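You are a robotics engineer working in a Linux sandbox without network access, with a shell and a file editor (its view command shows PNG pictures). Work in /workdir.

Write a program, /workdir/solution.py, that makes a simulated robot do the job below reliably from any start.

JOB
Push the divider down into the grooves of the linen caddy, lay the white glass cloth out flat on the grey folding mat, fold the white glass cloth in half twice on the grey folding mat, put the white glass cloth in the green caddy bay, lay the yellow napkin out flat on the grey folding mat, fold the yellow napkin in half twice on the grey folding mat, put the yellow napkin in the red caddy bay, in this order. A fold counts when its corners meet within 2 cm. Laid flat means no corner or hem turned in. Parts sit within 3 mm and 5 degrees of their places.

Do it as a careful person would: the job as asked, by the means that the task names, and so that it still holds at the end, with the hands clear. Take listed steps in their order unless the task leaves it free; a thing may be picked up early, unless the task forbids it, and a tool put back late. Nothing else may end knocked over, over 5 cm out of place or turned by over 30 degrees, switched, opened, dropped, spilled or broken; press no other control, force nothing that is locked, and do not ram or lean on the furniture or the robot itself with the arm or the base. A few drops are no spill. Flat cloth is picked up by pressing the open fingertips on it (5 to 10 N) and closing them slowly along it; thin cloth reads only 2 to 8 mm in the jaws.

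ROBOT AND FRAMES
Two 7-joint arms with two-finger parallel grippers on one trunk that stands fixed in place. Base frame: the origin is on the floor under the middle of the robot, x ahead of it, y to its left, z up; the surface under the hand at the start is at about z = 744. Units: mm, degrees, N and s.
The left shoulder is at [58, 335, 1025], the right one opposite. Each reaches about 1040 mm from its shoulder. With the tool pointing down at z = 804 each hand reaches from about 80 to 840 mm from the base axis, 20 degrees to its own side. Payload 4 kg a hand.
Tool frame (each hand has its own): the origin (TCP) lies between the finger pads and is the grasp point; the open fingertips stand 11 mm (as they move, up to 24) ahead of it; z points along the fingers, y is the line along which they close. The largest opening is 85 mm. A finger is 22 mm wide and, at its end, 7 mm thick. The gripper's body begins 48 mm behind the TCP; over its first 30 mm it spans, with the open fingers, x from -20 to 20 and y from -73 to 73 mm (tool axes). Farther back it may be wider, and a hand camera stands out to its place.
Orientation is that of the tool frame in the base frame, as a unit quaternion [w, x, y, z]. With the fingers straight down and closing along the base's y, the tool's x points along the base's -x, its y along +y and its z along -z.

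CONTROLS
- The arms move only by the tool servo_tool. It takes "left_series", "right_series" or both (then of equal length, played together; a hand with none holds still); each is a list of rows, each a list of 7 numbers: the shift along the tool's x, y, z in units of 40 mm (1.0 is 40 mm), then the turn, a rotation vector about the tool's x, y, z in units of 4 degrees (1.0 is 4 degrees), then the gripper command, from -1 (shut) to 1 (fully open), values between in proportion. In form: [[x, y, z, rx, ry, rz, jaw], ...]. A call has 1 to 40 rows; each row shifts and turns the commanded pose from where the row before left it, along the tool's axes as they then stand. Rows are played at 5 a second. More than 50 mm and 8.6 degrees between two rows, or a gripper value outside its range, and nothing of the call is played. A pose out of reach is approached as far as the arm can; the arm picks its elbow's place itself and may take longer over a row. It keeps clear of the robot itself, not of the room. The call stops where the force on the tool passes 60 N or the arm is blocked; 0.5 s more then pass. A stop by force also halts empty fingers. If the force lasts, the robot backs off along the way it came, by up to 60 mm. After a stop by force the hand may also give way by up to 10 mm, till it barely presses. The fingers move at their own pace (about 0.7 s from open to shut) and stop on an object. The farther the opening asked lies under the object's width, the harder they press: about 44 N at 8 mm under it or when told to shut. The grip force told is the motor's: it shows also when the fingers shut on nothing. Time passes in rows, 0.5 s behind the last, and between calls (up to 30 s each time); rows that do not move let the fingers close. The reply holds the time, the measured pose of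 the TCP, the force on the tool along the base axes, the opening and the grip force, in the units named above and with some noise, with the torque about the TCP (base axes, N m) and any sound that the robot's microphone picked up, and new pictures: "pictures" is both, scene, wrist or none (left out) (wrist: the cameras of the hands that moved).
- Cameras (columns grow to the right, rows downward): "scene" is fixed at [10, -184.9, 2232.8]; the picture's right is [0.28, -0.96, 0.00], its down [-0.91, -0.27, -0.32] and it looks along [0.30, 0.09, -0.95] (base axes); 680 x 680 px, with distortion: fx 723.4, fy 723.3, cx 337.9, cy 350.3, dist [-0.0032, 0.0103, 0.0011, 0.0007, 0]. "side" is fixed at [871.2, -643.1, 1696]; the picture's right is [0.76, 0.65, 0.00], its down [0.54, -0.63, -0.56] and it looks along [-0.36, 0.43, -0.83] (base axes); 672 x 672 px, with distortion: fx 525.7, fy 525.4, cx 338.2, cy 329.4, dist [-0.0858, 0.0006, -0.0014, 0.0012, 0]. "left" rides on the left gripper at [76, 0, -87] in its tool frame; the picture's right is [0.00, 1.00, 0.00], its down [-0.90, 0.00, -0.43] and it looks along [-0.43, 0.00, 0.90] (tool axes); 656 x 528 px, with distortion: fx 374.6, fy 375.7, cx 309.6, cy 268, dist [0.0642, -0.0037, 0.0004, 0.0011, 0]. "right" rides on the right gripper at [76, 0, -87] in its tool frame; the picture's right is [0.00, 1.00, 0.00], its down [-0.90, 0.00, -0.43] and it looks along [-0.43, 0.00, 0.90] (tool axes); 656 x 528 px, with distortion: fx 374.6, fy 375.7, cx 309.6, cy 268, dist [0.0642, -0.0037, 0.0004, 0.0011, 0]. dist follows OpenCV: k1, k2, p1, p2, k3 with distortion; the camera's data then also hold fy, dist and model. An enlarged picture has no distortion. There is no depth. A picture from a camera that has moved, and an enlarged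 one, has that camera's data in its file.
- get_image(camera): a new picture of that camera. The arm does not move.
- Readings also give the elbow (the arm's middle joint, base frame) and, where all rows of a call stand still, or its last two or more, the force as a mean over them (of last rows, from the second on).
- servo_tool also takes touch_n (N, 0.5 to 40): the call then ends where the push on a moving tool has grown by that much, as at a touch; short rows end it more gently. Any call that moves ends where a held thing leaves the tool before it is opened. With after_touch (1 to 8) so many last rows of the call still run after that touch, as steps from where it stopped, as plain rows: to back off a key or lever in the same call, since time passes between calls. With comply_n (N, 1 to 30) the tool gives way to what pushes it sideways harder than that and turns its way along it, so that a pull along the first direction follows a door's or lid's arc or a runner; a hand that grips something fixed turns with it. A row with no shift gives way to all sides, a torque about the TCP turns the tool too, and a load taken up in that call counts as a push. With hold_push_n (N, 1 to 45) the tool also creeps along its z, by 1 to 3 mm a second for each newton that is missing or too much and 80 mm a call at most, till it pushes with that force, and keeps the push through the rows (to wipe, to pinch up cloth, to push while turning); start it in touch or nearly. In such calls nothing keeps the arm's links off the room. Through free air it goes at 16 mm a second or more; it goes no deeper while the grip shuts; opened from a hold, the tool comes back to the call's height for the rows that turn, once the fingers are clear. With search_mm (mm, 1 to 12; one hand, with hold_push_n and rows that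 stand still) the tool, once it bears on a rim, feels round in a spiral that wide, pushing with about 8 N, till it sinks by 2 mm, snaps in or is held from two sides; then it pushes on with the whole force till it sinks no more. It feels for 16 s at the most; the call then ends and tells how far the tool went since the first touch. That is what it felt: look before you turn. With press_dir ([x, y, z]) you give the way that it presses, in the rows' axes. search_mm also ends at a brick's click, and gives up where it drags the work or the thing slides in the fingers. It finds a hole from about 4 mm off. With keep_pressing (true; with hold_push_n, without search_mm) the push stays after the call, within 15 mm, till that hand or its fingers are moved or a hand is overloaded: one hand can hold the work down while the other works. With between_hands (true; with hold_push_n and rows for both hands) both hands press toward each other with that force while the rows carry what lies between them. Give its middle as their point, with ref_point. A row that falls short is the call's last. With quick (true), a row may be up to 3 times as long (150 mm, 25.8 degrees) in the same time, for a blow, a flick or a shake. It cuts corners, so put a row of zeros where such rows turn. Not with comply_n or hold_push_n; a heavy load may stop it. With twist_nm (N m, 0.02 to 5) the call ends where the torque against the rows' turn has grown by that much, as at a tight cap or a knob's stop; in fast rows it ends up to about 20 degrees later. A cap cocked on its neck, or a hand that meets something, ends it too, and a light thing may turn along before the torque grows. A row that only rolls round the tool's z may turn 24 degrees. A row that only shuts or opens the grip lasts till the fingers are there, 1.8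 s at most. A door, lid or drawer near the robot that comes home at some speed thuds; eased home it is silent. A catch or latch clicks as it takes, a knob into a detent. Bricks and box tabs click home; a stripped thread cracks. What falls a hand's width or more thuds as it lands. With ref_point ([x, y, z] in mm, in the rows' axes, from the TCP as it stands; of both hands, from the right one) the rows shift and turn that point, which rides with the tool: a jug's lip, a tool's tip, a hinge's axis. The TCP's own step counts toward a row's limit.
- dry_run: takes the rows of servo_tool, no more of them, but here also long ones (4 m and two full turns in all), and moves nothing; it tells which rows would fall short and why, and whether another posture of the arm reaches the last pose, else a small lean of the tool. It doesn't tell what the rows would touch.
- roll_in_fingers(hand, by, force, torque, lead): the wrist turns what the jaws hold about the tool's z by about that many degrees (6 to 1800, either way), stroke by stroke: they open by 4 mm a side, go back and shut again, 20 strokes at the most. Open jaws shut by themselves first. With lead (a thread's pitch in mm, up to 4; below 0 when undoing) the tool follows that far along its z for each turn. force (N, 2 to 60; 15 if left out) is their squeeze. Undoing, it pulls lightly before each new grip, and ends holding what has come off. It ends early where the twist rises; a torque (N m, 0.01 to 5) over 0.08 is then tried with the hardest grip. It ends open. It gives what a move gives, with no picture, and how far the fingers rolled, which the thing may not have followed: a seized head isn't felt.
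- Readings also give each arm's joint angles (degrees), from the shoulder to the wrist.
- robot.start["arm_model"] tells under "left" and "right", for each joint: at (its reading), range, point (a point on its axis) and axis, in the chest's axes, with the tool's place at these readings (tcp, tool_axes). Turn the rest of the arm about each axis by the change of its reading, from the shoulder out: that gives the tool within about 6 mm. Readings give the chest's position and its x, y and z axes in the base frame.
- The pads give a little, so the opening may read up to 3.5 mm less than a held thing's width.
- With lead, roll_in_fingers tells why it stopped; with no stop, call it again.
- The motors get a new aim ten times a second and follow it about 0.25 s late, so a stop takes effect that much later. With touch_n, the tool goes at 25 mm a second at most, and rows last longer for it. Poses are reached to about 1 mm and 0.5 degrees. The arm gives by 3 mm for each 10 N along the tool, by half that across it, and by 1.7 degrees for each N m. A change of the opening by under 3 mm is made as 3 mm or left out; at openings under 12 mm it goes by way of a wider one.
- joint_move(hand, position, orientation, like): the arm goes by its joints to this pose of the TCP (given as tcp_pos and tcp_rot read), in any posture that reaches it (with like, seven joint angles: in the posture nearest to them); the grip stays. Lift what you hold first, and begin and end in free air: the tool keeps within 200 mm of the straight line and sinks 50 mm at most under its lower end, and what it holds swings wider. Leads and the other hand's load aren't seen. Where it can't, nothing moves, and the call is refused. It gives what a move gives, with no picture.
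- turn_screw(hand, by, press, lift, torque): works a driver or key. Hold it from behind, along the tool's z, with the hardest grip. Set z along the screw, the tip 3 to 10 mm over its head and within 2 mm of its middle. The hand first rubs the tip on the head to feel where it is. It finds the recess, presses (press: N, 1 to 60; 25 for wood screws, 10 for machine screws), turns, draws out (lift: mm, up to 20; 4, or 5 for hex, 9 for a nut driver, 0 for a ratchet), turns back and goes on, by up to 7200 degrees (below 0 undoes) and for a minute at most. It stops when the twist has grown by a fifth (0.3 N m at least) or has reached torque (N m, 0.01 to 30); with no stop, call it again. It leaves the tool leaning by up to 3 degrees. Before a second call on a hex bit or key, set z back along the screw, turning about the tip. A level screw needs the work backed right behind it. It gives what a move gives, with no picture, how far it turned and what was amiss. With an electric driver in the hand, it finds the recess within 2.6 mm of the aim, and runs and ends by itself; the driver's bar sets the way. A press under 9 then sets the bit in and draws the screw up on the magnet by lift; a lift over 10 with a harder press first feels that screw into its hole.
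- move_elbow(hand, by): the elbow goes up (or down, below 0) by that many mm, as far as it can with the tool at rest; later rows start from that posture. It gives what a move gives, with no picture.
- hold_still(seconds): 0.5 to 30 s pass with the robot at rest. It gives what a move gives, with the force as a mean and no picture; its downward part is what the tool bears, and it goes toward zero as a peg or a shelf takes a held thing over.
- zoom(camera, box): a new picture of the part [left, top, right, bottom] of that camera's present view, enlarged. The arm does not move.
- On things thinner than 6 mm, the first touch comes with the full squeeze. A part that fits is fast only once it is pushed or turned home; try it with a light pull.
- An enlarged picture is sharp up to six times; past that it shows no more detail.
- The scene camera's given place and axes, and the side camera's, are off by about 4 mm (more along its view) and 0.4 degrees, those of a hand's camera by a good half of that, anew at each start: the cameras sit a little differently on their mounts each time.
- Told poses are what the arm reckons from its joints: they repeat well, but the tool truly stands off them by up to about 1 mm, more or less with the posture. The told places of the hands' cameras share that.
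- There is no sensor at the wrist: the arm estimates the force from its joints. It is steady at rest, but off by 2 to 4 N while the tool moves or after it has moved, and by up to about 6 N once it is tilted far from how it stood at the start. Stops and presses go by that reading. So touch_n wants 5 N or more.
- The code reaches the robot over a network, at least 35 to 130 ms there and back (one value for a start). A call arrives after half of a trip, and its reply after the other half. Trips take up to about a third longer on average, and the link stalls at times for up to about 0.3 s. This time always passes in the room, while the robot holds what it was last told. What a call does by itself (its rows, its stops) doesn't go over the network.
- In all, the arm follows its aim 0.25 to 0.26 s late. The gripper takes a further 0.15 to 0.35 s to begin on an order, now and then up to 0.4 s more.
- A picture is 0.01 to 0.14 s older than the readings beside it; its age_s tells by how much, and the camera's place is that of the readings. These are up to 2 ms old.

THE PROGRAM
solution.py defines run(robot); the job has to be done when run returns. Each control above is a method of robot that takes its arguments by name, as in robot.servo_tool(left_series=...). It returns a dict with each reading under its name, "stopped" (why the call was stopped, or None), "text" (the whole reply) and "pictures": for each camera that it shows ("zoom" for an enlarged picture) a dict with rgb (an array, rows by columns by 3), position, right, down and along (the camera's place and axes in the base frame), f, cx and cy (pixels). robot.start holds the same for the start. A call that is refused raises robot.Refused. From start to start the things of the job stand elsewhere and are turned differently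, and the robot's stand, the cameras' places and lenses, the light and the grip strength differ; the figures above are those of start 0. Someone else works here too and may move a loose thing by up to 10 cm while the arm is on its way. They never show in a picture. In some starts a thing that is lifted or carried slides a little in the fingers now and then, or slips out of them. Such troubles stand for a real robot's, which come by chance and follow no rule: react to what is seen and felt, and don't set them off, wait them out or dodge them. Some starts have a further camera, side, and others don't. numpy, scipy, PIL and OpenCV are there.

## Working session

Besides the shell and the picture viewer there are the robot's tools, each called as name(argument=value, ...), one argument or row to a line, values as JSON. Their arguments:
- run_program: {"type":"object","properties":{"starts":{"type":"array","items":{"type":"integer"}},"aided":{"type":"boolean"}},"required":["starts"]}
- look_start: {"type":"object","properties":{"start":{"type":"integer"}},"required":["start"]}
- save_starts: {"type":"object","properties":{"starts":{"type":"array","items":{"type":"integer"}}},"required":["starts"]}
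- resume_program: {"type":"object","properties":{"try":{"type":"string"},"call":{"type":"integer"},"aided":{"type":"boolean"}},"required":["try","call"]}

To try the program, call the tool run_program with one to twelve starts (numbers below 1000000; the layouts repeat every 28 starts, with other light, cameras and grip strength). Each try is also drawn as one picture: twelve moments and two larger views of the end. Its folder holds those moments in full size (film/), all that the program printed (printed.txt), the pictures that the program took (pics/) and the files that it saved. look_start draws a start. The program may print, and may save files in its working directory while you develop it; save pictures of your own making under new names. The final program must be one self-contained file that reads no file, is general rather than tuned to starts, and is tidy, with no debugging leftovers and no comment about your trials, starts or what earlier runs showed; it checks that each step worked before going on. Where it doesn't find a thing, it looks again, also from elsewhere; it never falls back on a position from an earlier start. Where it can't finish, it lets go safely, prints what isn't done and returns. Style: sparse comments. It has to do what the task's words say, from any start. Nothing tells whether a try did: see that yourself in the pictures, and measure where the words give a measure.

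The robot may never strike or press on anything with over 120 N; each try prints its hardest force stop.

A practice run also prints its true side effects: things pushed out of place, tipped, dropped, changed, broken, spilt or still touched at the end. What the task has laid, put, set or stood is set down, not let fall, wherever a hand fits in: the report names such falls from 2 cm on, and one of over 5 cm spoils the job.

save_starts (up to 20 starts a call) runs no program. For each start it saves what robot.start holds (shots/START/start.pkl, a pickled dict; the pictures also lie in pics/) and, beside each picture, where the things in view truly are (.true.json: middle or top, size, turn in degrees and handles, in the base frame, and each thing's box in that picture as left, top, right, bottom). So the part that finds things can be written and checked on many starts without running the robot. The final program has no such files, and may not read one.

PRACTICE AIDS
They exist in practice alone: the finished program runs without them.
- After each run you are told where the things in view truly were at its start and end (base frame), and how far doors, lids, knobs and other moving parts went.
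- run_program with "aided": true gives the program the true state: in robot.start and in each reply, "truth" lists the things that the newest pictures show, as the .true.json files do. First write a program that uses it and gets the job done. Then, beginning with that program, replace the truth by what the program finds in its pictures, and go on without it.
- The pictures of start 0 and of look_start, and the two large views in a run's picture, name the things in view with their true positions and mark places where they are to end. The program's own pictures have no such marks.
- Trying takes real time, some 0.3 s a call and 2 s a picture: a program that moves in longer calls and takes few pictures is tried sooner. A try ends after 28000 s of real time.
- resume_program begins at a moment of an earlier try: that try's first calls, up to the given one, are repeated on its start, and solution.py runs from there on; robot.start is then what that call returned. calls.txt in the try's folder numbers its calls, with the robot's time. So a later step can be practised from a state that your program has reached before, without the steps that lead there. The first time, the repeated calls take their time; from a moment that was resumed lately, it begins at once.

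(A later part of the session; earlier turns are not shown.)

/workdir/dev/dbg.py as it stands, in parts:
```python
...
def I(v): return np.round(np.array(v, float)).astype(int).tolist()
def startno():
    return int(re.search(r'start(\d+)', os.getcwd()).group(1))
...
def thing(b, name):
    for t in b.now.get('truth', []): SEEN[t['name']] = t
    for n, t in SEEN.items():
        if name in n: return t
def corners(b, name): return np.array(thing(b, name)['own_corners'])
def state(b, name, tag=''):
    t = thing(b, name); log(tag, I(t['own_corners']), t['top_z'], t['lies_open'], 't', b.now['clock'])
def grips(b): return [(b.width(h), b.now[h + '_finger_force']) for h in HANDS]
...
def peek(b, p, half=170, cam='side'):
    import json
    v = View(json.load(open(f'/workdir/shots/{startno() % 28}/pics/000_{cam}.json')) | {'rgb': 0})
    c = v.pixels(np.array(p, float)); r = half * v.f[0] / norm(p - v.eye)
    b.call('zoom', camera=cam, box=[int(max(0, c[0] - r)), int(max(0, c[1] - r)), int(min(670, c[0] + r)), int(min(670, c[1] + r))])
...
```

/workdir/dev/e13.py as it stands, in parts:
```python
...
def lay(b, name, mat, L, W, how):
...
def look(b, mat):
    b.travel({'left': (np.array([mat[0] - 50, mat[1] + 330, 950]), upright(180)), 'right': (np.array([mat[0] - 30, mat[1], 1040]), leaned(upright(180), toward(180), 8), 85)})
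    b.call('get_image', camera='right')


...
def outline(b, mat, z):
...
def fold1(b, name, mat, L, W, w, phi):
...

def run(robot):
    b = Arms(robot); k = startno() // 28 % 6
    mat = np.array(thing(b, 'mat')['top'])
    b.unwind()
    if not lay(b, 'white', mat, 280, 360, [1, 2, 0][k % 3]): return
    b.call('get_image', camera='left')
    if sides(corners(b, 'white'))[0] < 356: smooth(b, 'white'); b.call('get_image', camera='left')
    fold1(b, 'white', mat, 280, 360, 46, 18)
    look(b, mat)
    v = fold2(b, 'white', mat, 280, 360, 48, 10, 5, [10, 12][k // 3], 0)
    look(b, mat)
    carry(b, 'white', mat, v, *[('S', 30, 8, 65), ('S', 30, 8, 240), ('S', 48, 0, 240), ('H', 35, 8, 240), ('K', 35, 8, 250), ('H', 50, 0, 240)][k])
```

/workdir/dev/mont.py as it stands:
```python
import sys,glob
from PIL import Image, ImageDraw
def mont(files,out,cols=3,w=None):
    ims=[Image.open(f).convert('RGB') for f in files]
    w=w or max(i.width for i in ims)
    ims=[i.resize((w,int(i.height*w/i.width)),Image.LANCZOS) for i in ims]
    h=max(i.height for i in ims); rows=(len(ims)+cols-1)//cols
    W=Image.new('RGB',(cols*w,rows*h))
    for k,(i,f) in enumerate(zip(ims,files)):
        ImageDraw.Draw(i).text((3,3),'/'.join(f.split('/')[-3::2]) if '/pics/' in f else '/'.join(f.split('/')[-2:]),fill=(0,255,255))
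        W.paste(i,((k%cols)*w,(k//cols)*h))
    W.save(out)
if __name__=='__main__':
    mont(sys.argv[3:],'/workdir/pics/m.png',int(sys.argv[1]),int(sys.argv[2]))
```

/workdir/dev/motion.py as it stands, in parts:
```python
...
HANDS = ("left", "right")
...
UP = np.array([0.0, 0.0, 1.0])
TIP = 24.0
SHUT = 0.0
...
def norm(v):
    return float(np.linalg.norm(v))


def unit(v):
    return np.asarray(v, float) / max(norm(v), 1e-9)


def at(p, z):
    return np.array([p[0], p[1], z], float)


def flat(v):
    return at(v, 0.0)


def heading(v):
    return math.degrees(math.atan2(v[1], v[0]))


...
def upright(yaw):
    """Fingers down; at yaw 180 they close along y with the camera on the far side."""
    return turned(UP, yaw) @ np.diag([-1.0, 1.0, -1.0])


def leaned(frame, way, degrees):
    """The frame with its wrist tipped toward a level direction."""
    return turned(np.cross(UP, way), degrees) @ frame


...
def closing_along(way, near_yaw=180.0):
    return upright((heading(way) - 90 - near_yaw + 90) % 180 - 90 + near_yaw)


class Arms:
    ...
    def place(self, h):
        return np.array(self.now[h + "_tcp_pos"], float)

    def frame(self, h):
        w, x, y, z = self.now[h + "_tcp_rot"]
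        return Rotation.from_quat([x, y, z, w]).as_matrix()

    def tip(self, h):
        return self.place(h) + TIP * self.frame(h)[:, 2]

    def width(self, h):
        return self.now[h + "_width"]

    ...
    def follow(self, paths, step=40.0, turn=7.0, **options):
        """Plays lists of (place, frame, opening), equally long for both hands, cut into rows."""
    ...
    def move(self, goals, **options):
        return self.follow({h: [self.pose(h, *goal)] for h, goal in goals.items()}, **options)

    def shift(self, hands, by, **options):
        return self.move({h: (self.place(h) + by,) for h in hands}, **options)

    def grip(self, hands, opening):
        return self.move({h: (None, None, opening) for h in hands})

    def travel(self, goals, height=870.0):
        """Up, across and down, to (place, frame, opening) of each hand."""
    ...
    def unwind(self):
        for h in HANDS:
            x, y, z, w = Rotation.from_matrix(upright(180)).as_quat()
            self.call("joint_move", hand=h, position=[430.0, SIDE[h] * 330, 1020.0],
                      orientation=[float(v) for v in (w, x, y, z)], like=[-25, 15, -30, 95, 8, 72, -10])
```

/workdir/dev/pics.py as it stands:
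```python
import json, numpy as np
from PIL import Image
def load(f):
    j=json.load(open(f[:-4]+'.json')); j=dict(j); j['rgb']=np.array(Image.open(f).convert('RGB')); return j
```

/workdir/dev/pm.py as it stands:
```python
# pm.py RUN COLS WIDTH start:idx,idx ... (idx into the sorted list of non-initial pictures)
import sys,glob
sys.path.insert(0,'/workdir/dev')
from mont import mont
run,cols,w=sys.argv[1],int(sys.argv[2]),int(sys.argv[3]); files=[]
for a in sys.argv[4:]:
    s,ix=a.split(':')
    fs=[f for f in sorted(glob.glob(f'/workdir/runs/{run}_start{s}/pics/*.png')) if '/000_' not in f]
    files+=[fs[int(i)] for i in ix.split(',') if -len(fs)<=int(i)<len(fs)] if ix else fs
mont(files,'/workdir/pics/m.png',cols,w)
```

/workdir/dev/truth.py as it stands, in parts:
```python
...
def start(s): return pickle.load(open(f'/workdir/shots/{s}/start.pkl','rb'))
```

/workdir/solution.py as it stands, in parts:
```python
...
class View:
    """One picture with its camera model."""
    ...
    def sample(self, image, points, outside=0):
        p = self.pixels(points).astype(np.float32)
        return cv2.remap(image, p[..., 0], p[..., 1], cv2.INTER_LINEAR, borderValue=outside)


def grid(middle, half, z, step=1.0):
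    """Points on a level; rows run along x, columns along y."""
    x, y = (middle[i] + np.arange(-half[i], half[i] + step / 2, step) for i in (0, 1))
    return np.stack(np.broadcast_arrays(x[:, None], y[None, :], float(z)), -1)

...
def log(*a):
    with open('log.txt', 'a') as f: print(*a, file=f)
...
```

```bash
cd /workdir; for s in 11 39 67 95 123 151; do echo == $s; grep -E "LAY|SMOOTH|FOLD|gripped|grip |^hang|^drag|END" runs/018_start$s/log.txt | cut -c1-150; done
```

```text
== 11
LAY 1 sides [355, 273, 361, 276] [-143, 178, 1] [-142, -177, 1] 752.0
SMOOTH sides [357, 276, 361, 278] 750.0
FOLD1 46 gaps [9, -7, -2] [7, -10, -2] sides [358, 12, 360, 12] 760.0 0.54
FOLD2 48 10 5 10 0 gaps(a,b,z) [[13, 7, 0], [-26, 6, 0], [5, -3, 0], [8, -10, 1]] 39 766.0 0.27
  grip (1.9, 26.2) [475, -134, 746] [1, -2, 5]
gripped spread 36 [[-10, 6, 0], [2, -25, 0], [1, 8, 0], [7, 11, 1]] at [375, -8, 745] 771.0 0.24
drag spread 29 [[-13, 0, 0], [-5, -16, 0], [5, 8, 0], [12, 8, 2]] at [351, -184, 746] 820.0 0.24
END S 30 8 65 spread 37 [[-16, -12, -1], [0, -8, -1], [4, 10, 0], [12, 12, 2]] at [358, -418, 749] 768.0 0.28
== 39
LAY 2 sides [358, 275, 361, 274] [-140, 185, 1] [-146, -173, 2] 751.0
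FOLD1 46 gaps [-19, -25, 0] [11, -19, -3] sides [359, 22, 361, 31] 761.0 0.56
FOLD2 48 10 5 10 0 gaps(a,b,z) [[3, -4, 2], [-16, -8, -1], [8, 4, -1], [5, 9, 0]] 27 780.0 0.28
  grip (6.8, 16.1) [482, -130, 749] [2, -5, 9]
gripped spread 26 [[0, 1, 2], [14, -10, -1], [-5, 7, -1], [-9, 2, 0]] at [392, 6, 746] 779.0 0.27
hang spread 40 [[8, 16, 5], [7, -8, 1], [-17, -14, -4], [1, 6, -1]] at [403, -56, 822] 1000.0 0.08
END S 30 8 240 spread 34 [[7, 10, 1], [8, -20, -1], [-18, 2, -1], [2, 8, 0]] at [356, -439, 749] 796.0 0.28
== 67
LAY 0 sides [325, 264, 362, 278] [-147, 168, 1] [-131, -157, 1] 764.0
SMOOTH sides [349, 265, 360, 278] 753.0
FOLD1 46 gaps [9, -9, -1] [3, -17, -4] sides [354, 18, 360, 13] 760.0 0.54
FOLD2 48 10 5 10 0 gaps(a,b,z) [[0, 0, 1], [-5, 4, -1], [15, -8, -1], [-10, 4, 2]] 27 771.0 0.28
  grip (8.4, 15.2) [476, -124, 748] [0, 1, 10]
gripped spread 27 [[0, -2, 2], [-2, -5, -2], [3, 17, -2], [-1, -10, 2]] at [379, -13, 746] 777.0 0.24
hang spread 41 [[-14, -1, 14], [19, -7, -9], [1, 7, -16], [-7, 1, 12]] at [390, -46, 841] 1010.0 0.07
END S 48 0 240 spread 36 [[-16, -4, 0], [20, -8, 0], [0, 14, 0], [-4, -2, 0]] at [354, -464, 748] 779.0 0.27
== 95
LAY 1 sides [357, 272, 361, 277] [-145, 180, 1] [-140, -177, 1] 750.0
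FOLD1 46 gaps [8, -8, -2] [6, -12, -2] sides [357, 14, 360, 11] 760.0 0.54
FOLD2 48 10 5 12 0 gaps(a,b,z) [[9, 9, 0], [-8, 1, 0], [-15, -6, 2], [14, -4, 0]] 29 778.0 0.25
  grip (4.3, 11.2) [452, -22, 747] [-3, 2, 8]
gripped spread 27 [[-2, 10, 1], [-6, -8, 0], [4, -14, 1], [4, 12, -1]] at [396, -18, 746] 777.0 0.23
hang spread 262 [[5, -32, 128], [-20, 30, -124], [-10, 24, -122], [24, -21, 118]] at [408, -63, 870] 1005.0 0.16
END H 35 8 240 spread 80 [[-34, 24, 0], [26, -26, 0], [33, -20, 1], [-25, 22, 0]] at [378, -444, 748] 771.0 0.33
== 123
LAY 2 sides [356, 273, 361, 274] [-141, 181, 1] [-144, -175, 1] 751.0
FOLD1 46 gaps [7, -7, -2] [7, -10, -2] sides [357, 12, 359, 10] 761.0 0.54
FOLD2 48 10 5 12 0 gaps(a,b,z) [[-2, 59, 0], [-25, 63, 0], [7, -79, 0], [21, -43, 0]] 145 784.0 0.34
  grip (2.8, 5.7) [410, -27, 746] [1, 2, 6]
gripped spread 143 [[-46, -27, 1], [-53, -43, 0], [68, 33, 0], [30, 36, 0]] at [431, 10, 745] 787.0 0.31
hang spread 304 [[-23, -58, 174], [-54, 21, -74], [68, 92, -74], [10, -55, -27]] at [431, -49, 819] 1005.0 0.24
END K 35 8 250 spread 204 [[-49, 47, -4], [-44, -24, 12], [62, 89, -4], [32, -113, -4]] at [378, -480, 752] 789.0 0.32
== 151
LAY 0 sides [327, 273, 359, 277] [-145, 163, 1] [-141, -164, 1] 759.0
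SMOOTH sides [355, 276, 359, 278] 750.0
FOLD1 46 gaps [5, -8, -2] [7, -9, -2] sides [358, 12, 359, 10] 760.0 0.54
FOLD2 48 10 5 12 0 gaps(a,b,z) [[-7, 21, -1], [-9, -3, -1], [7, -7, -1], [9, -11, 4]] 36 767.0 0.29
  grip (8.3, 20.6) [441, -29, 747] [-1, -2, 8]
gripped spread 38 [[-15, -8, 12], [-10, -4, -6], [9, 6, -4], [17, 6, -2]] at [385, -12, 750] 775.0 0.26
hang spread 208 [[-50, -24, 52], [56, 47, -112], [-8, -12, 26], [2, -10, 35]] at [440, -78, 936] 1007.0 0.11
END H 50 0 240 spread 200 [[-64, 20, 0], [112, -76, 0], [-27, 28, 0], [-21, 28, 0]] at [407, -428, 748] 787.0 0.27
```

```bash
cd /workdir
python3 dev/pm.py 018 5 380 11:-5,-4,-3,-2,-1 39:-5,-4,-3,-2,-1 67:-5,-4,-3,-2,-1
```

```text
(no output)
```

View /workdir/pics/m.png

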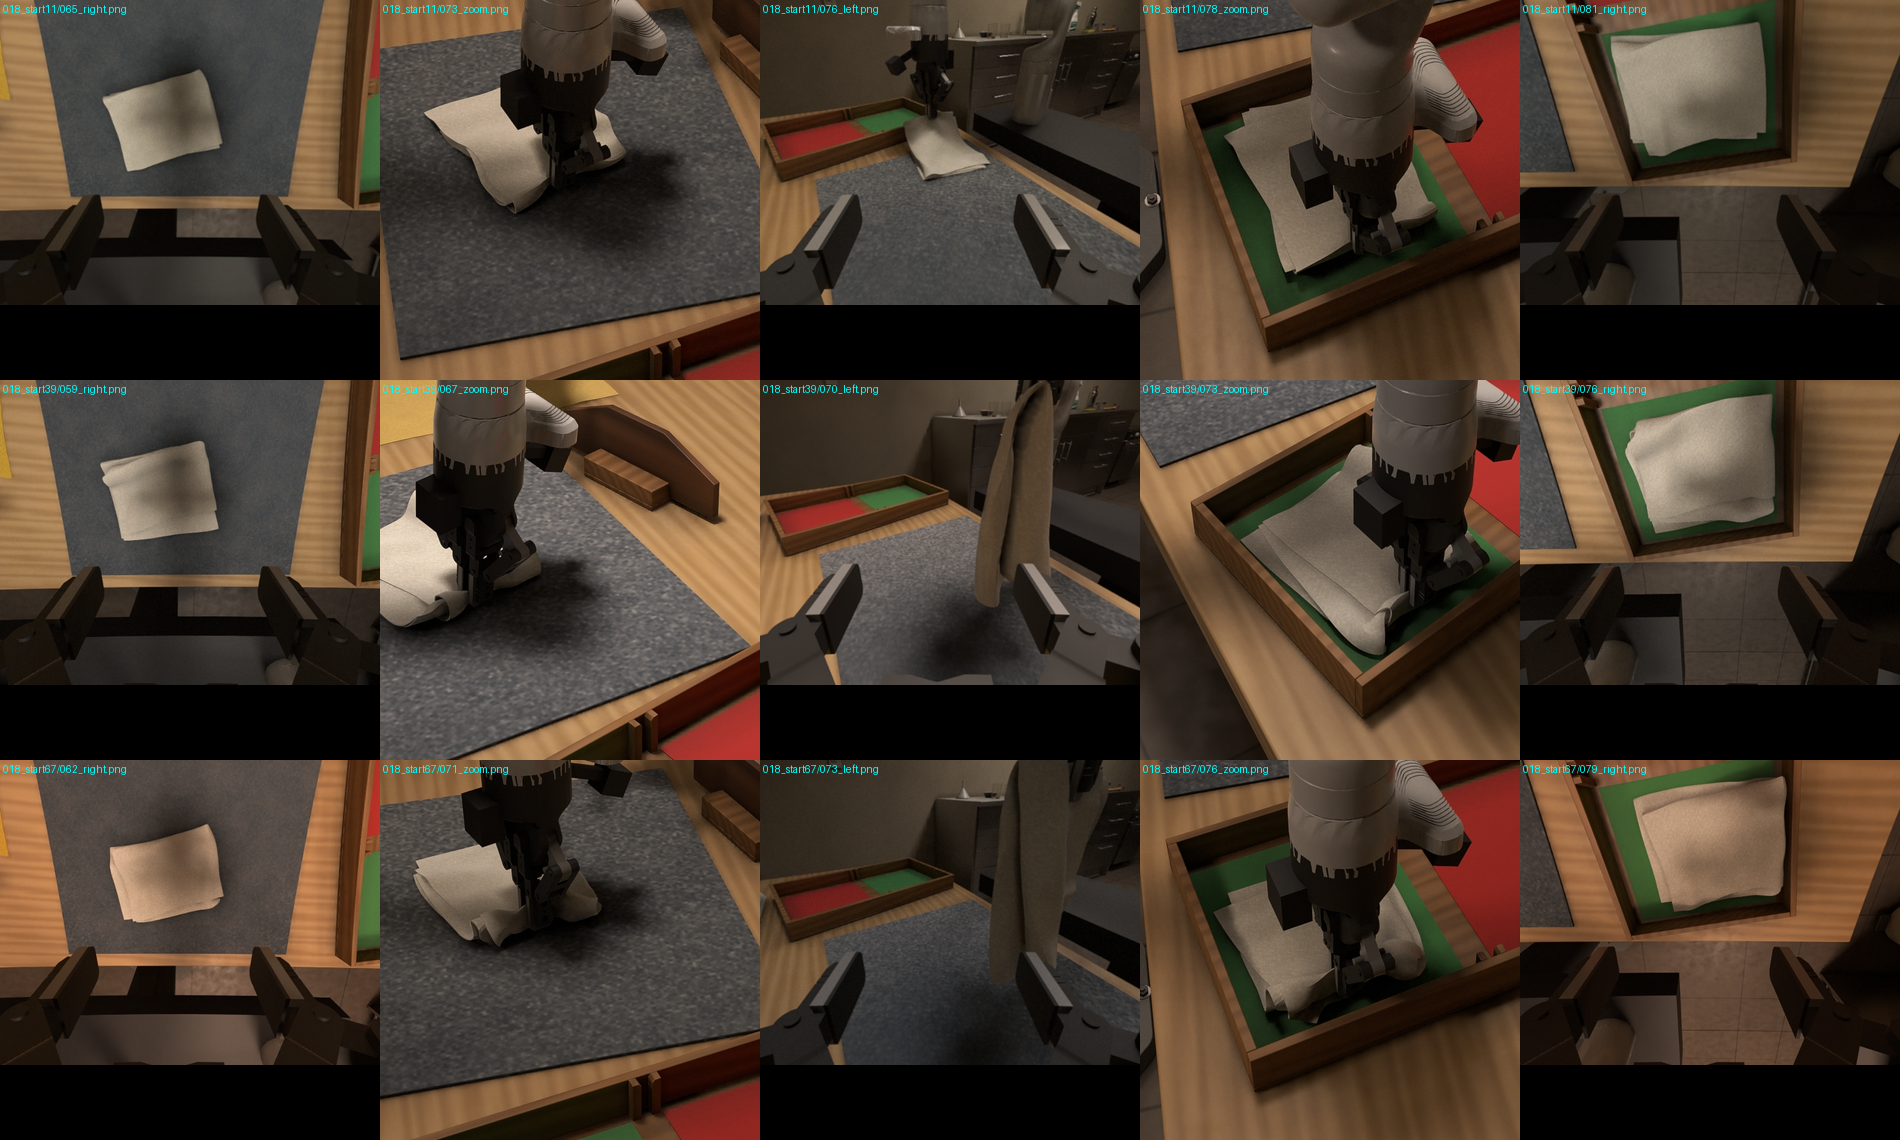

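```bash
cd /workdir; for s in 11 39 67 95 123 151; do echo == $s; sed -n '/^FOLD1/,/^FOLD2/p' runs/018_start$s/log.txt | grep -E "pinch|hang|down|strip" | cut -c1-120; done; python3 - <<'EOF'
import sys,glob; sys.path.insert(0,'/workdir/dev')
exec(open('/workdir/solution.py').read())
from pics import load
from PIL import Image
mat = np.array([485., -95, 744]); out=[]
for s in (11,95,123,151):
    fs=[f for f in sorted(glob.glob(f'/workdir/runs/018_start{s}/pics/*_right.png')) if '/000_' not in f]
    col=[]
    for f in fs[:2]:
        view=View(load(f)); im=view.sample(view.rgb,grid(mat-[25,0,0],(145,200),748,.85)).astype(np.float32)
        g=np.log(im.mean(-1)+4); hp=g-cv2.GaussianBlur(g,(0,0),9)
        col.append(np.clip(128+cv2.GaussianBlur(hp,(0,0),1)*900,0,255)[::-1,::-1])
    out.append(np.vstack(col))
Image.fromarray(np.hstack(out).astype(np.uint8)).save('/workdir/pics/m.png')
EOF
```

```text
== 11
  strip 117 [457, -98, 750]
  pinch [(8.1, 17.1, 747), (4.3, 6.9, 746)] 768.0
 hang [[340, 70, 767], [340, 51, 789], [348, 57, 761], [350, 72, 765]] 949.0 0.09 t 112.0
 down [[365, 9, 745], [375, -31, 745], [374, 3, 745], [380, 9, 745]] 804.0 0.23 t 116.6
== 39
  strip 125 [467, -94, 750]
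  pinch [(7.6, 14.9, 746), (3.0, 4.8, 747)] 781.0
 hang [[387, 143, 772], [391, 68, 779], [372, 77, 764], [361, 91, 769]] 947.0 0.12 t 106.2
 down [[396, 26, 766], [406, -4, 745], [387, 17, 745], [378, 15, 746]] 788.0 0.27 t 110.9
== 67
  strip 117 [460, -98, 750]
  pinch [(8.4, 24.6, 748), (3.7, 31.8, 751)] 770.0
 hang [[342, 66, 772], [360, 48, 784], [363, 61, 763], [336, 64, 782]] 950.0 0.09 t 103.1
 down [[373, 12, 745], [377, -14, 745], [382, 9, 745], [368, -6, 746]] 774.0 0.25 t 108.2
== 95
  strip 115 [462, -96, 750]
  pinch [(2.4, 15.2, 746), (3.1, 9.3, 746)] 767.0
 hang [[347, 79, 769], [369, 40, 776], [371, 43, 762], [351, 78, 768]] 948.0 0.11 t 101.9
 down [[376, 14, 746], [389, -24, 745], [391, -19, 746], [380, 11, 745]] 777.0 0.24 t 106.5
== 123
  strip 114 [456, -98, 750]
  pinch [(8.8, 14.9, 747), (9.6, 23.4, 747)] 769.0
 hang [[347, 55, 770], [343, 57, 786], [499, 43, 745], [445, 87, 745]] 947.0 0.13 t 101.0
 down [[360, 7, 745], [369, -33, 745], [499, 43, 745], [455, 64, 746]] 784.0 0.31 t 105.6
== 151
  strip 116 [461, -96, 750]
  pinch [(4.1, 6.4, 747), (3.2, 21.4, 747)] 769.0
 hang [[339, 96, 777], [355, 48, 781], [360, 77, 765], [364, 78, 770]] 949.0 0.1 t 106.9
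 down [[357, 4, 745], [374, -15, 745], [373, 2, 745], [374, 7, 746]] 774.0 0.26 t 111.6
```

View /workdir/pics/m.png

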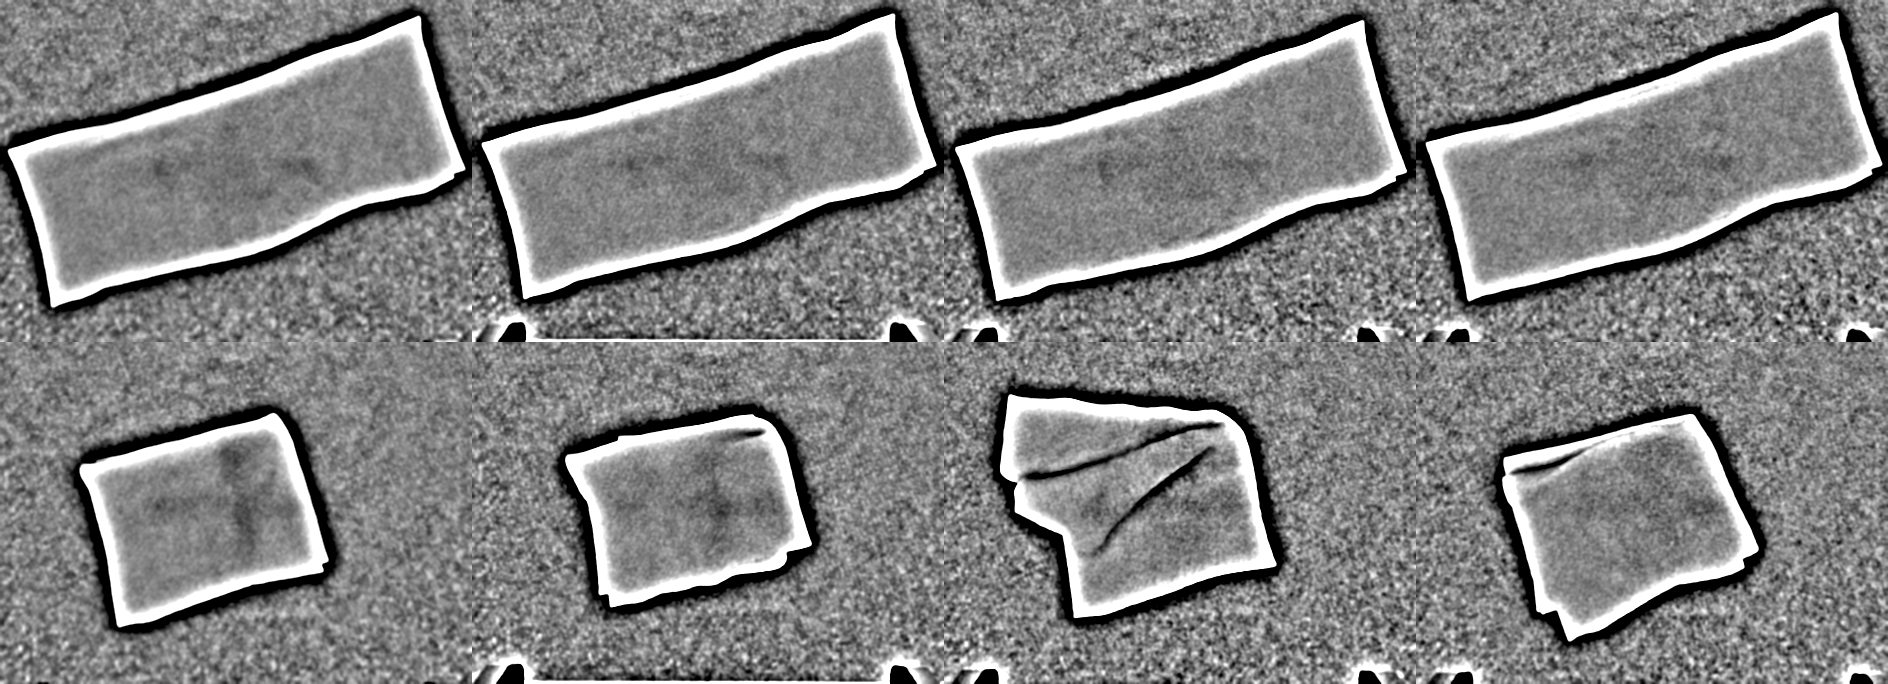

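```bash
cd /workdir; python3 - <<'EOF'
s=open('/workdir/dev/e13.py').read()
s=s[:s.index('def run(robot)')]+'''
def ahead(x): return TIP - 13 * (x / 85) ** 2.5
def pinch_any(b, spec, F, pics=None):
    # spec: hand -> (start centre of tips, end centre, frame, opening)
    def pose(h, t, up=0, base=None):
        p, q, f, w = spec[h]; x = w + (13 - w) * t
        return (p + (q - p) * (w - x) / w - ahead(x) * f[:, 2] + UP * up + (0 if base is None else base[h]), f, x)
    mid = sum(s[0] for s in spec.values()) / len(spec)
    b.travel({h: (pose(h, 0, 28)[0] + unit(flat(spec[h][0] - mid)) * 15,) + pose(h, 0)[1:] for h in spec}, 830)
    b.follow({h: [pose(h, 0, 22), pose(h, 0, 3)] for h in spec}, **({'pictures': 'wrist'} if pics else {}))
    log('  err', [I(b.place(h) - pose(h, 0, 3)[0]) for h in spec])
    b.follow({h: [b.pose(h)] * 4 for h in spec}, hold_push_n=F)
    base = {h: b.place(h) - pose(h, 0)[0] for h in spec}
    b.follow({h: [pose(h, t, 0, base) for t in np.linspace(0, 1, 6)[1:]] for h in spec}, hold_push_n=F)
    b.grip(spec, SHUT)
    log('  pinch', [(b.width(h), b.now[h + '_finger_force'], round(b.tip(h)[2])) for h in spec], thing(b, 'white')['top_z'])

def slide(b, h, p, q, F=7):
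    f = b.frame(h); f = closing_along(q - p)
    b.travel({h: (at(p, 772 + TIP), f, SHUT)}, 810); b.move({h: (at(p, 750 + TIP),)})
    b.follow({h: [b.pose(h)] * 4}, hold_push_n=F)
    b.move({h: (b.place(h) + flat(q - p),)}, step=5, hold_push_n=F); b.shift([h], UP * 30)

def fold2x(b, name, mat, W, kind, splay=5, inset=10, F=10, push=0, along=0, inside=32, off=0):
    C = corners(b, name); v = unit(flat(C[1] + C[2] - C[0] - C[3])); u = np.cross(UP, v)
    Q = outline(b, mat, 747); c = at(C.mean(0), 747)
    t = (Q[abs((Q - c) @ v) < 25] - c) @ u; lo, hi = np.percentile(t, 0.3), t.max()
    E = c + u * lo; S = c + u * (hi - 16); w = 48
    if push: slide(b, 'right', E + u * 24, E + u * (24 + push) + v * along); state(b, name, ' slid')
    fl = leaned(upright(heading(u) + 180), u, 6); spec = {'left': (S + UP * 2, S + UP * 2, fl, w)}
    if kind == 'pinch':
        p = E + u * inset + UP * 11 * math.sin(math.radians(splay))
        spec['right'] = (p, p, leaned(upright(heading(-u) + 180), -u, splay), w)
    else:
        E = E - v * off; ww = inside + 8
        spec['right'] = (E + u * (inside - ww / 2) + UP * ww / 2 * math.sin(math.radians(splay)), E + u * inside, leaned(closing_along(u, 110), -u, splay), ww)
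    pinch_any(b, spec, F, True)
    P = {h: at(b.place(h), 745 - TIP * b.frame(h)[2, 2]) for h in HANDS}; R = {h: b.frame(h) for h in HANDS}
    def go(points, **kw): return b.follow({h: [(P[h] + v * s + UP * z, R[h], SHUT) for s, z in points] for h in HANDS}, **kw)
    hang = W / 2 - w / 2
    go([(0, 35)], step=15, pictures='wrist')
    go([(0, hang + 30), (-175, hang + 30)], step=20); state(b, name, ' hang'); log('   ', grips(b)); peek(b, c - v * 175 + UP * 80, 140)
    go([(-115, hang - 20), (5, 28), (35, 10)], step=15); state(b, name, ' down')
    if kind == 'pinch':
        b.move({h: (b.place(h) + v * 15, None, 32) for h in HANDS}, step=5)
    else:
        b.move({'left': (b.place('left') + v * 15, None, 32), 'right': (b.place('right') - u * 14, None, 36)}, step=5)
    b.shift(HANDS, v * 30, step=10); b.shift(HANDS, UP * 50)
    C = corners(b, name); G = (C - C.mean(0)) @ np.array([-v, -u]).T
    log('FOLD2', kind, splay, inset, F, push, along, inside, off, 'a', I(G[:, 0]), 'b', I(G[:, 1]), round(max(norm(p - q) for p in C for q in C)), thing(b, name)['top_z'], thing(b, name)['lies_open'])
    return v

def run(robot):
    b = Arms(robot); k = startno() // 28 % 6
    mat = np.array(thing(b, 'mat')['top'])
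    b.unwind()
    if not lay(b, 'white', mat, 280, 360, 1): return
    fold1(b, 'white', mat, 280, 360, 46, 18)
    look(b, mat)
    V = [dict(kind='pinch', splay=15, inset=16), dict(kind='pinch', splay=10, inset=16, push=15, along=9), dict(kind='pinch', splay=3, inset=11, push=24),
         dict(kind='edge', splay=8, inside=32, off=10), dict(kind='edge', splay=8, inside=24, off=10), dict(kind='pinch', splay=4, inset=16, F=28)][k]
    fold2x(b, 'white', mat, 360, **V)
    look(b, mat)
'''
s=s.replace("v = View(json","v = View(json")
open('/workdir/dev/e14.py','w').write(s)
d=open('/workdir/dev/dbg.py').read()
d=d.replace("""    v = View(json.load(open(f'/workdir/shots/{startno() % 28}/pics/000_{cam}.json')) | {'rgb': 0})""","""    if cam not in b.robot.start['pictures']: cam = 'scene'
    v = View(b.robot.start['pictures'][cam])""")
open('/workdir/dev/dbg.py','w').write(d)
EOF
cat dev/motion.py dev/view.py dev/dbg.py dev/e14.py > solution.py; python3 -m py_compile solution.py
```

```text
(no output)
```

run_program(
  starts=[11,39,67,95,123,151],
  aided=true,
)

```text
start 11: the program ran to its end; ended at 121 s after 41 calls; force stops 0; side effects: none; picture: runs/019_start11/film.png
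truly, at the start (base frame, mm): linen caddy middle [528.0, -486.0, 761.0], turned -80.0 degrees; divider middle [715.0, -19.0, 781.0], turned -75.0 degrees; white glass cloth middle [453.0, 321.0, 741.0], its own corners [[297.0, 499.0, 741.0], [320.0, 139.0, 741.0], [600.0, 148.0, 741.0], [576.0, 509.0, 741.0]], 100% lying open; grey folding mat top [485.0, -95.0, 744.0], turned -90.0 degrees; green caddy bay top [429.0, -503.0, 747.0], turned -80.0 degrees; yellow napkin middle [661.0, 326.0, 740.0], its own corners [[515.0, 493.0, 741.0], [495.0, 192.0, 741.0], [798.0, 166.0, 741.0], [817.0, 468.0, 742.0]], 100% lying open; red caddy bay top [626.0, -469.0, 747.0], turned -80.0 degrees; slotted rest middle [715.0, -19.0, 752.0], turned -75.0 degrees
truly, at the end (base frame, mm): linen caddy middle [528.0, -486.0, 761.0], turned -80.0 degrees; divider middle [715.0, -19.0, 781.0], turned -75.0 degrees; white glass cloth middle [476.0, -74.0, 749.0], its own corners [[398.0, 3.0, 745.0], [403.0, -3.0, 745.0], [425.0, 30.0, 745.0], [398.0, -9.0, 747.0]], 29% lying open; grey folding mat top [485.0, -95.0, 744.0], turned -90.0 degrees; green caddy bay top [429.0, -503.0, 747.0], turned -80.0 degrees; yellow napkin middle [660.0, 326.0, 740.0], its own corners [[515.0, 493.0, 741.0], [495.0, 191.0, 741.0], [798.0, 166.0, 741.0], [817.0, 468.0, 742.0]], 100% lying open; red caddy bay top [626.0, -469.0, 747.0], turned -80.0 degrees; slotted rest middle [715.0, -19.0, 752.0], turned -75.0 degrees

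start 39: the program ran to its end; ended at 134 s after 46 calls; force stops 0; side effects: none; picture: runs/019_start39/film.png
truly, at the start (base frame, mm): linen caddy middle [528.0, -486.0, 761.0], turned -80.0 degrees; divider middle [715.0, -19.0, 781.0], turned -75.0 degrees; white glass cloth middle [453.0, 321.0, 741.0], its own corners [[297.0, 499.0, 741.0], [320.0, 139.0, 741.0], [600.0, 148.0, 741.0], [576.0, 509.0, 741.0]], 100% lying open; grey folding mat top [485.0, -95.0, 744.0], turned -90.0 degrees; green caddy bay top [429.0, -503.0, 747.0], turned -80.0 degrees; yellow napkin middle [661.0, 326.0, 740.0], its own corners [[515.0, 493.0, 741.0], [495.0, 192.0, 741.0], [798.0, 166.0, 741.0], [817.0, 468.0, 742.0]], 100% lying open; red caddy bay top [626.0, -469.0, 747.0], turned -80.0 degrees; slotted rest middle [715.0, -19.0, 752.0], turned -75.0 degrees
truly, at the end (base frame, mm): linen caddy middle [528.0, -486.0, 761.0], turned -80.0 degrees; divider middle [715.0, -19.0, 781.0], turned -75.0 degrees; white glass cloth middle [457.0, -68.0, 749.0], its own corners [[373.0, -11.0, 750.0], [365.0, -25.0, 745.0], [373.0, 17.0, 745.0], [378.0, -11.0, 749.0]], 28% lying open; grey folding mat top [485.0, -95.0, 744.0], turned -90.0 degrees; green caddy bay top [429.0, -503.0, 747.0], turned -80.0 degrees; yellow napkin middle [660.0, 326.0, 740.0], its own corners [[515.0, 493.0, 741.0], [495.0, 191.0, 741.0], [798.0, 166.0, 741.0], [817.0, 468.0, 742.0]], 100% lying open; red caddy bay top [626.0, -469.0, 747.0], turned -80.0 degrees; slotted rest middle [715.0, -19.0, 752.0], turned -75.0 degrees

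start 67: the program ran to its end; ended at 127 s after 46 calls; force stops 0; side effects: none; picture: runs/019_start67/film.png
truly, at the start (base frame, mm): linen caddy middle [528.0, -486.0, 761.0], turned -80.0 degrees; divider middle [715.0, -19.0, 781.0], turned -75.0 degrees; white glass cloth middle [453.0, 321.0, 741.0], its own corners [[297.0, 499.0, 741.0], [320.0, 139.0, 741.0], [600.0, 148.0, 741.0], [576.0, 509.0, 741.0]], 100% lying open; grey folding mat top [485.0, -95.0, 744.0], turned -90.0 degrees; green caddy bay top [429.0, -503.0, 747.0], turned -80.0 degrees; yellow napkin middle [661.0, 326.0, 740.0], its own corners [[515.0, 493.0, 741.0], [495.0, 192.0, 741.0], [798.0, 166.0, 741.0], [817.0, 468.0, 742.0]], 100% lying open; red caddy bay top [626.0, -469.0, 747.0], turned -80.0 degrees; slotted rest middle [715.0, -19.0, 752.0], turned -75.0 degrees
truly, at the end (base frame, mm): linen caddy middle [528.0, -486.0, 761.0], turned -80.0 degrees; divider middle [715.0, -19.0, 781.0], turned -75.0 degrees; white glass cloth middle [468.0, -85.0, 751.0], its own corners [[401.0, 3.0, 747.0], [410.0, -35.0, 745.0], [394.0, 1.0, 745.0], [403.0, -3.0, 747.0]], 27% lying open; grey folding mat top [485.0, -95.0, 744.0], turned -90.0 degrees; green caddy bay top [429.0, -503.0, 747.0], turned -80.0 degrees; yellow napkin middle [661.0, 326.0, 740.0], its own corners [[515.0, 493.0, 741.0], [495.0, 191.0, 741.0], [798.0, 166.0, 741.0], [817.0, 468.0, 742.0]], 100% lying open; red caddy bay top [626.0, -469.0, 747.0], turned -80.0 degrees; slotted rest middle [715.0, -19.0, 752.0], turned -75.0 degrees

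start 95: the program ran to its end; ended at 110 s after 41 calls; force stops 0; side effects: none; picture: runs/019_start95/film.png
truly, at the start (base frame, mm): linen caddy middle [528.0, -486.0, 761.0], turned -80.0 degrees; divider middle [715.0, -19.0, 781.0], turned -75.0 degrees; white glass cloth middle [453.0, 321.0, 741.0], its own corners [[297.0, 499.0, 741.0], [320.0, 139.0, 741.0], [600.0, 148.0, 741.0], [576.0, 509.0, 741.0]], 100% lying open; grey folding mat top [485.0, -95.0, 744.0], turned -90.0 degrees; green caddy bay top [429.0, -503.0, 747.0], turned -80.0 degrees; yellow napkin middle [661.0, 326.0, 740.0], its own corners [[515.0, 493.0, 741.0], [495.0, 192.0, 741.0], [798.0, 166.0, 741.0], [817.0, 468.0, 742.0]], 100% lying open; red caddy bay top [626.0, -469.0, 747.0], turned -80.0 degrees; slotted rest middle [715.0, -19.0, 752.0], turned -75.0 degrees
truly, at the end (base frame, mm): linen caddy middle [528.0, -486.0, 761.0], turned -80.0 degrees; divider middle [715.0, -19.0, 781.0], turned -75.0 degrees; white glass cloth middle [490.0, -48.0, 756.0], its own corners [[415.0, 36.0, 745.0], [387.0, -14.0, 745.0], [444.0, 8.0, 745.0], [543.0, 62.0, 745.0]], 29% lying open; grey folding mat top [485.0, -95.0, 744.0], turned -90.0 degrees; green caddy bay top [429.0, -503.0, 747.0], turned -80.0 degrees; yellow napkin middle [661.0, 326.0, 740.0], its own corners [[515.0, 493.0, 741.0], [495.0, 191.0, 741.0], [798.0, 166.0, 741.0], [817.0, 468.0, 742.0]], 100% lying open; red caddy bay top [626.0, -469.0, 747.0], turned -80.0 degrees; slotted rest middle [715.0, -19.0, 752.0], turned -75.0 degrees

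start 123: the program ran to its end; ended at 108 s after 41 calls; force stops 0; side effects: none; picture: runs/019_start123/film.png
truly, at the start (base frame, mm): linen caddy middle [528.0, -486.0, 761.0], turned -80.0 degrees; divider middle [715.0, -19.0, 781.0], turned -75.0 degrees; white glass cloth middle [453.0, 321.0, 741.0], its own corners [[297.0, 499.0, 741.0], [320.0, 139.0, 741.0], [600.0, 148.0, 741.0], [576.0, 509.0, 741.0]], 100% lying open; grey folding mat top [485.0, -95.0, 744.0], turned -90.0 degrees; green caddy bay top [429.0, -503.0, 747.0], turned -80.0 degrees; yellow napkin middle [661.0, 326.0, 740.0], its own corners [[515.0, 493.0, 741.0], [495.0, 192.0, 741.0], [798.0, 166.0, 741.0], [817.0, 468.0, 742.0]], 100% lying open; red caddy bay top [626.0, -469.0, 747.0], turned -80.0 degrees; leaflet middle [864.0, -378.0, 873.0], turned -91.0 degrees; slotted rest middle [715.0, -19.0, 752.0], turned -75.0 degrees
truly, at the end (base frame, mm): linen caddy middle [528.0, -486.0, 761.0], turned -80.0 degrees; divider middle [715.0, -19.0, 781.0], turned -75.0 degrees; white glass cloth middle [498.0, -46.0, 759.0], its own corners [[507.0, 39.0, 756.0], [438.0, 19.0, 745.0], [526.0, 25.0, 749.0], [515.0, 59.0, 745.0]], 26% lying open; grey folding mat top [485.0, -95.0, 744.0], turned -90.0 degrees; green caddy bay top [429.0, -503.0, 747.0], turned -80.0 degrees; yellow napkin middle [660.0, 326.0, 740.0], its own corners [[515.0, 493.0, 741.0], [495.0, 191.0, 741.0], [798.0, 166.0, 741.0], [817.0, 468.0, 742.0]], 100% lying open; red caddy bay top [626.0, -469.0, 747.0], turned -80.0 degrees; slotted rest middle [715.0, -19.0, 752.0], turned -75.0 degrees

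start 151: the program ran to its end; ended at 118 s after 41 calls; force stops 0; side effects: none; picture: runs/019_start151/film.png
truly, at the start (base frame, mm): linen caddy middle [528.0, -486.0, 761.0], turned -80.0 degrees; divider middle [715.0, -19.0, 781.0], turned -75.0 degrees; white glass cloth middle [453.0, 321.0, 741.0], its own corners [[297.0, 499.0, 741.0], [320.0, 139.0, 741.0], [600.0, 148.0, 741.0], [576.0, 509.0, 741.0]], 100% lying open; grey folding mat top [485.0, -95.0, 744.0], turned -90.0 degrees; green caddy bay top [429.0, -503.0, 747.0], turned -80.0 degrees; yellow napkin middle [661.0, 326.0, 740.0], its own corners [[515.0, 493.0, 741.0], [495.0, 192.0, 741.0], [798.0, 166.0, 741.0], [817.0, 468.0, 742.0]], 100% lying open; red caddy bay top [626.0, -469.0, 747.0], turned -80.0 degrees; slotted rest middle [715.0, -19.0, 752.0], turned -75.0 degrees; leaflet middle [864.0, -378.0, 873.0], turned -91.0 degrees
truly, at the end (base frame, mm): linen caddy middle [528.0, -486.0, 761.0], turned -80.0 degrees; divider middle [715.0, -19.0, 781.0], turned -75.0 degrees; white glass cloth middle [489.0, -57.0, 755.0], its own corners [[378.0, -1.0, 745.0], [395.0, -3.0, 745.0], [433.0, 18.0, 745.0], [563.0, 60.0, 748.0]], 33% lying open; grey folding mat top [485.0, -95.0, 744.0], turned -90.0 degrees; green caddy bay top [429.0, -503.0, 747.0], turned -80.0 degrees; yellow napkin middle [660.0, 326.0, 740.0], its own corners [[515.0, 493.0, 741.0], [495.0, 191.0, 741.0], [798.0, 166.0, 741.0], [817.0, 468.0, 742.0]], 100% lying open; red caddy bay top [626.0, -469.0, 747.0], turned -80.0 degrees; slotted rest middle [715.0, -19.0, 752.0], turned -75.0 degrees
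```

```bash
cd /workdir; for s in 11 39 67 95 123 151; do echo == $s; grep LAY runs/019_start$s/log.txt; sed -n '/^FOLD1/,/^FOLD2/p' runs/019_start$s/log.txt | grep -v down | cut -c1-140; done; python3 dev/pm.py 019 6 320 11:2,4,5 39:2,4,5 67:2,4,5 95:2,4,5 123:2,4,5 151:2,4,5
```

```text
== 11
LAY 1 sides [356, 270, 361, 276] [-144, 180, 1] [-140, -176, 1] 752.0
FOLD1 46 gaps [4, -9, -1] [6, -12, -2] sides [358, 14, 361, 10] 761.0 0.54
  err [[0, 1, 0], [0, 0, 0]]
  pinch [(8.1, 20.7, 747), (4.9, 7.0, 748)] 770.0
 hang [[353, 77, 771], [379, 66, 776], [398, 77, 751], [352, 75, 777]] 952.0 0.09 t 106.8
    [(4.1, 9.5), (3.5, 3.9)]
FOLD2 pinch 15 16 10 0 0 32 0 a [0, -7, 18, -11] b [8, 5, -25, 12] 47 772.0 0.29
== 39
LAY 1 sides [335, 252, 361, 279] [-146, 177, 1] [-119, -157, 1] 760.0
FOLD1 46 gaps [9, -8, -2] [3, -15, -6] sides [353, 16, 358, 12] 760.0 0.54
 slid [[346, 45, 746], [461, -278, 751], [464, -295, 745], [357, 48, 745]] 761.0 0.53 t 92.2
  err [[-1, 0, 0], [0, 0, 0]]
  pinch [(4.2, 4.9, 746), (3.4, 22.2, 748)] 771.0
 hang [[338, 68, 789], [345, 53, 775], [353, 64, 747], [347, 75, 781]] 950.0 0.1 t 119.0
    [(2.7, 2.9), (3.4, 22.8)]
FOLD2 pinch 10 16 10 15 9 32 0 a [-4, -14, 23, -5] b [0, 12, -8, -4] 43 785.0 0.28
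== 67
LAY 1 sides [355, 270, 360, 269] [-139, 179, 1] [-140, -176, 5] 757.0
FOLD1 46 gaps [12, -9, 0] [7, -13, -6] sides [356, 16, 358, 15] 761.0 0.53
 slid [[350, 57, 745], [452, -277, 751], [461, -293, 745], [361, 52, 745]] 762.0 0.53 t 88.7
  err [[0, -1, 1], [0, 0, 1]]
  pinch [(8.1, 28.8, 748), (4.0, 5.8, 746)] 771.0
 hang [[374, 78, 768], [379, 39, 783], [370, 39, 762], [367, 66, 766]] 951.0 0.1 t 112.6
    [(3.7, 31.9), (1.9, 31.6)]
FOLD2 pinch 3 11 10 24 0 32 0 a [11, -28, 11, 5] b [-2, 0, 5, -3] 39 772.0 0.27
== 95
LAY 1 sides [355, 271, 361, 279] [-147, 178, 1] [-139, -177, 1] 752.0
FOLD1 46 gaps [9, -5, -2] [7, -12, -2] sides [355, 14, 361, 10] 760.0 0.54
  err [[0, 0, 1], [1, 0, 1]]
  pinch [(2.4, 9.0, 746), (2.9, 5.5, 746)] 767.0
 hang [[380, 63, 753], [376, 26, 779], [438, 10, 745], [453, 94, 745]] 949.0 0.15 t 97.7
    [(2.4, 8.2), (1.7, 35.3)]
FOLD2 edge 8 10 10 0 0 32 10 a [22, -17, -13, 9] b [27, 69, 8, -103] 174 784.0 0.29
== 123
LAY 1 sides [357, 271, 361, 277] [-143, 179, 1] [-139, -178, 1] 749.0
FOLD1 46 gaps [8, -9, -2] [6, -12, -2] sides [357, 14, 359, 12] 761.0 0.54
  err [[0, 0, 1], [0, 1, 0]]
  pinch [(7.6, 25.4, 747), (2.0, 5.2, 746)] 765.0
 hang [[461, 115, 757], [397, 61, 759], [510, 37, 745], [470, 102, 745]] 948.0 0.16 t 96.0
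    [(2.0, 10.8), (0.4, 0.0)]
FOLD2 edge 8 10 10 0 0 24 10 a [0, 2, -19, 17] b [-11, 61, -25, -25] 88 794.0 0.26
== 151
LAY 1 sides [357, 269, 361, 277] [-144, 180, 1] [-139, -177, 2] 753.0
FOLD1 46 gaps [9, -8, -2] [6, -12, -2] sides [357, 14, 360, 12] 761.0 0.53
  err [[0, 0, 1], [1, 1, -1]]
  pinch [(8.3, 21.2, 747), (8.8, 21.4, 746)] 770.0
 hang [[358, 56, 767], [368, 45, 775], [432, 14, 745], [473, 71, 745]] 951.0 0.14 t 102.7
    [(2.4, 7.3), (2.7, 8.0)]
FOLD2 pinch 4 16 28 0 0 32 0 a [1, -6, 2, 3] b [67, 52, 9, -128] 195 780.0 0.33
```

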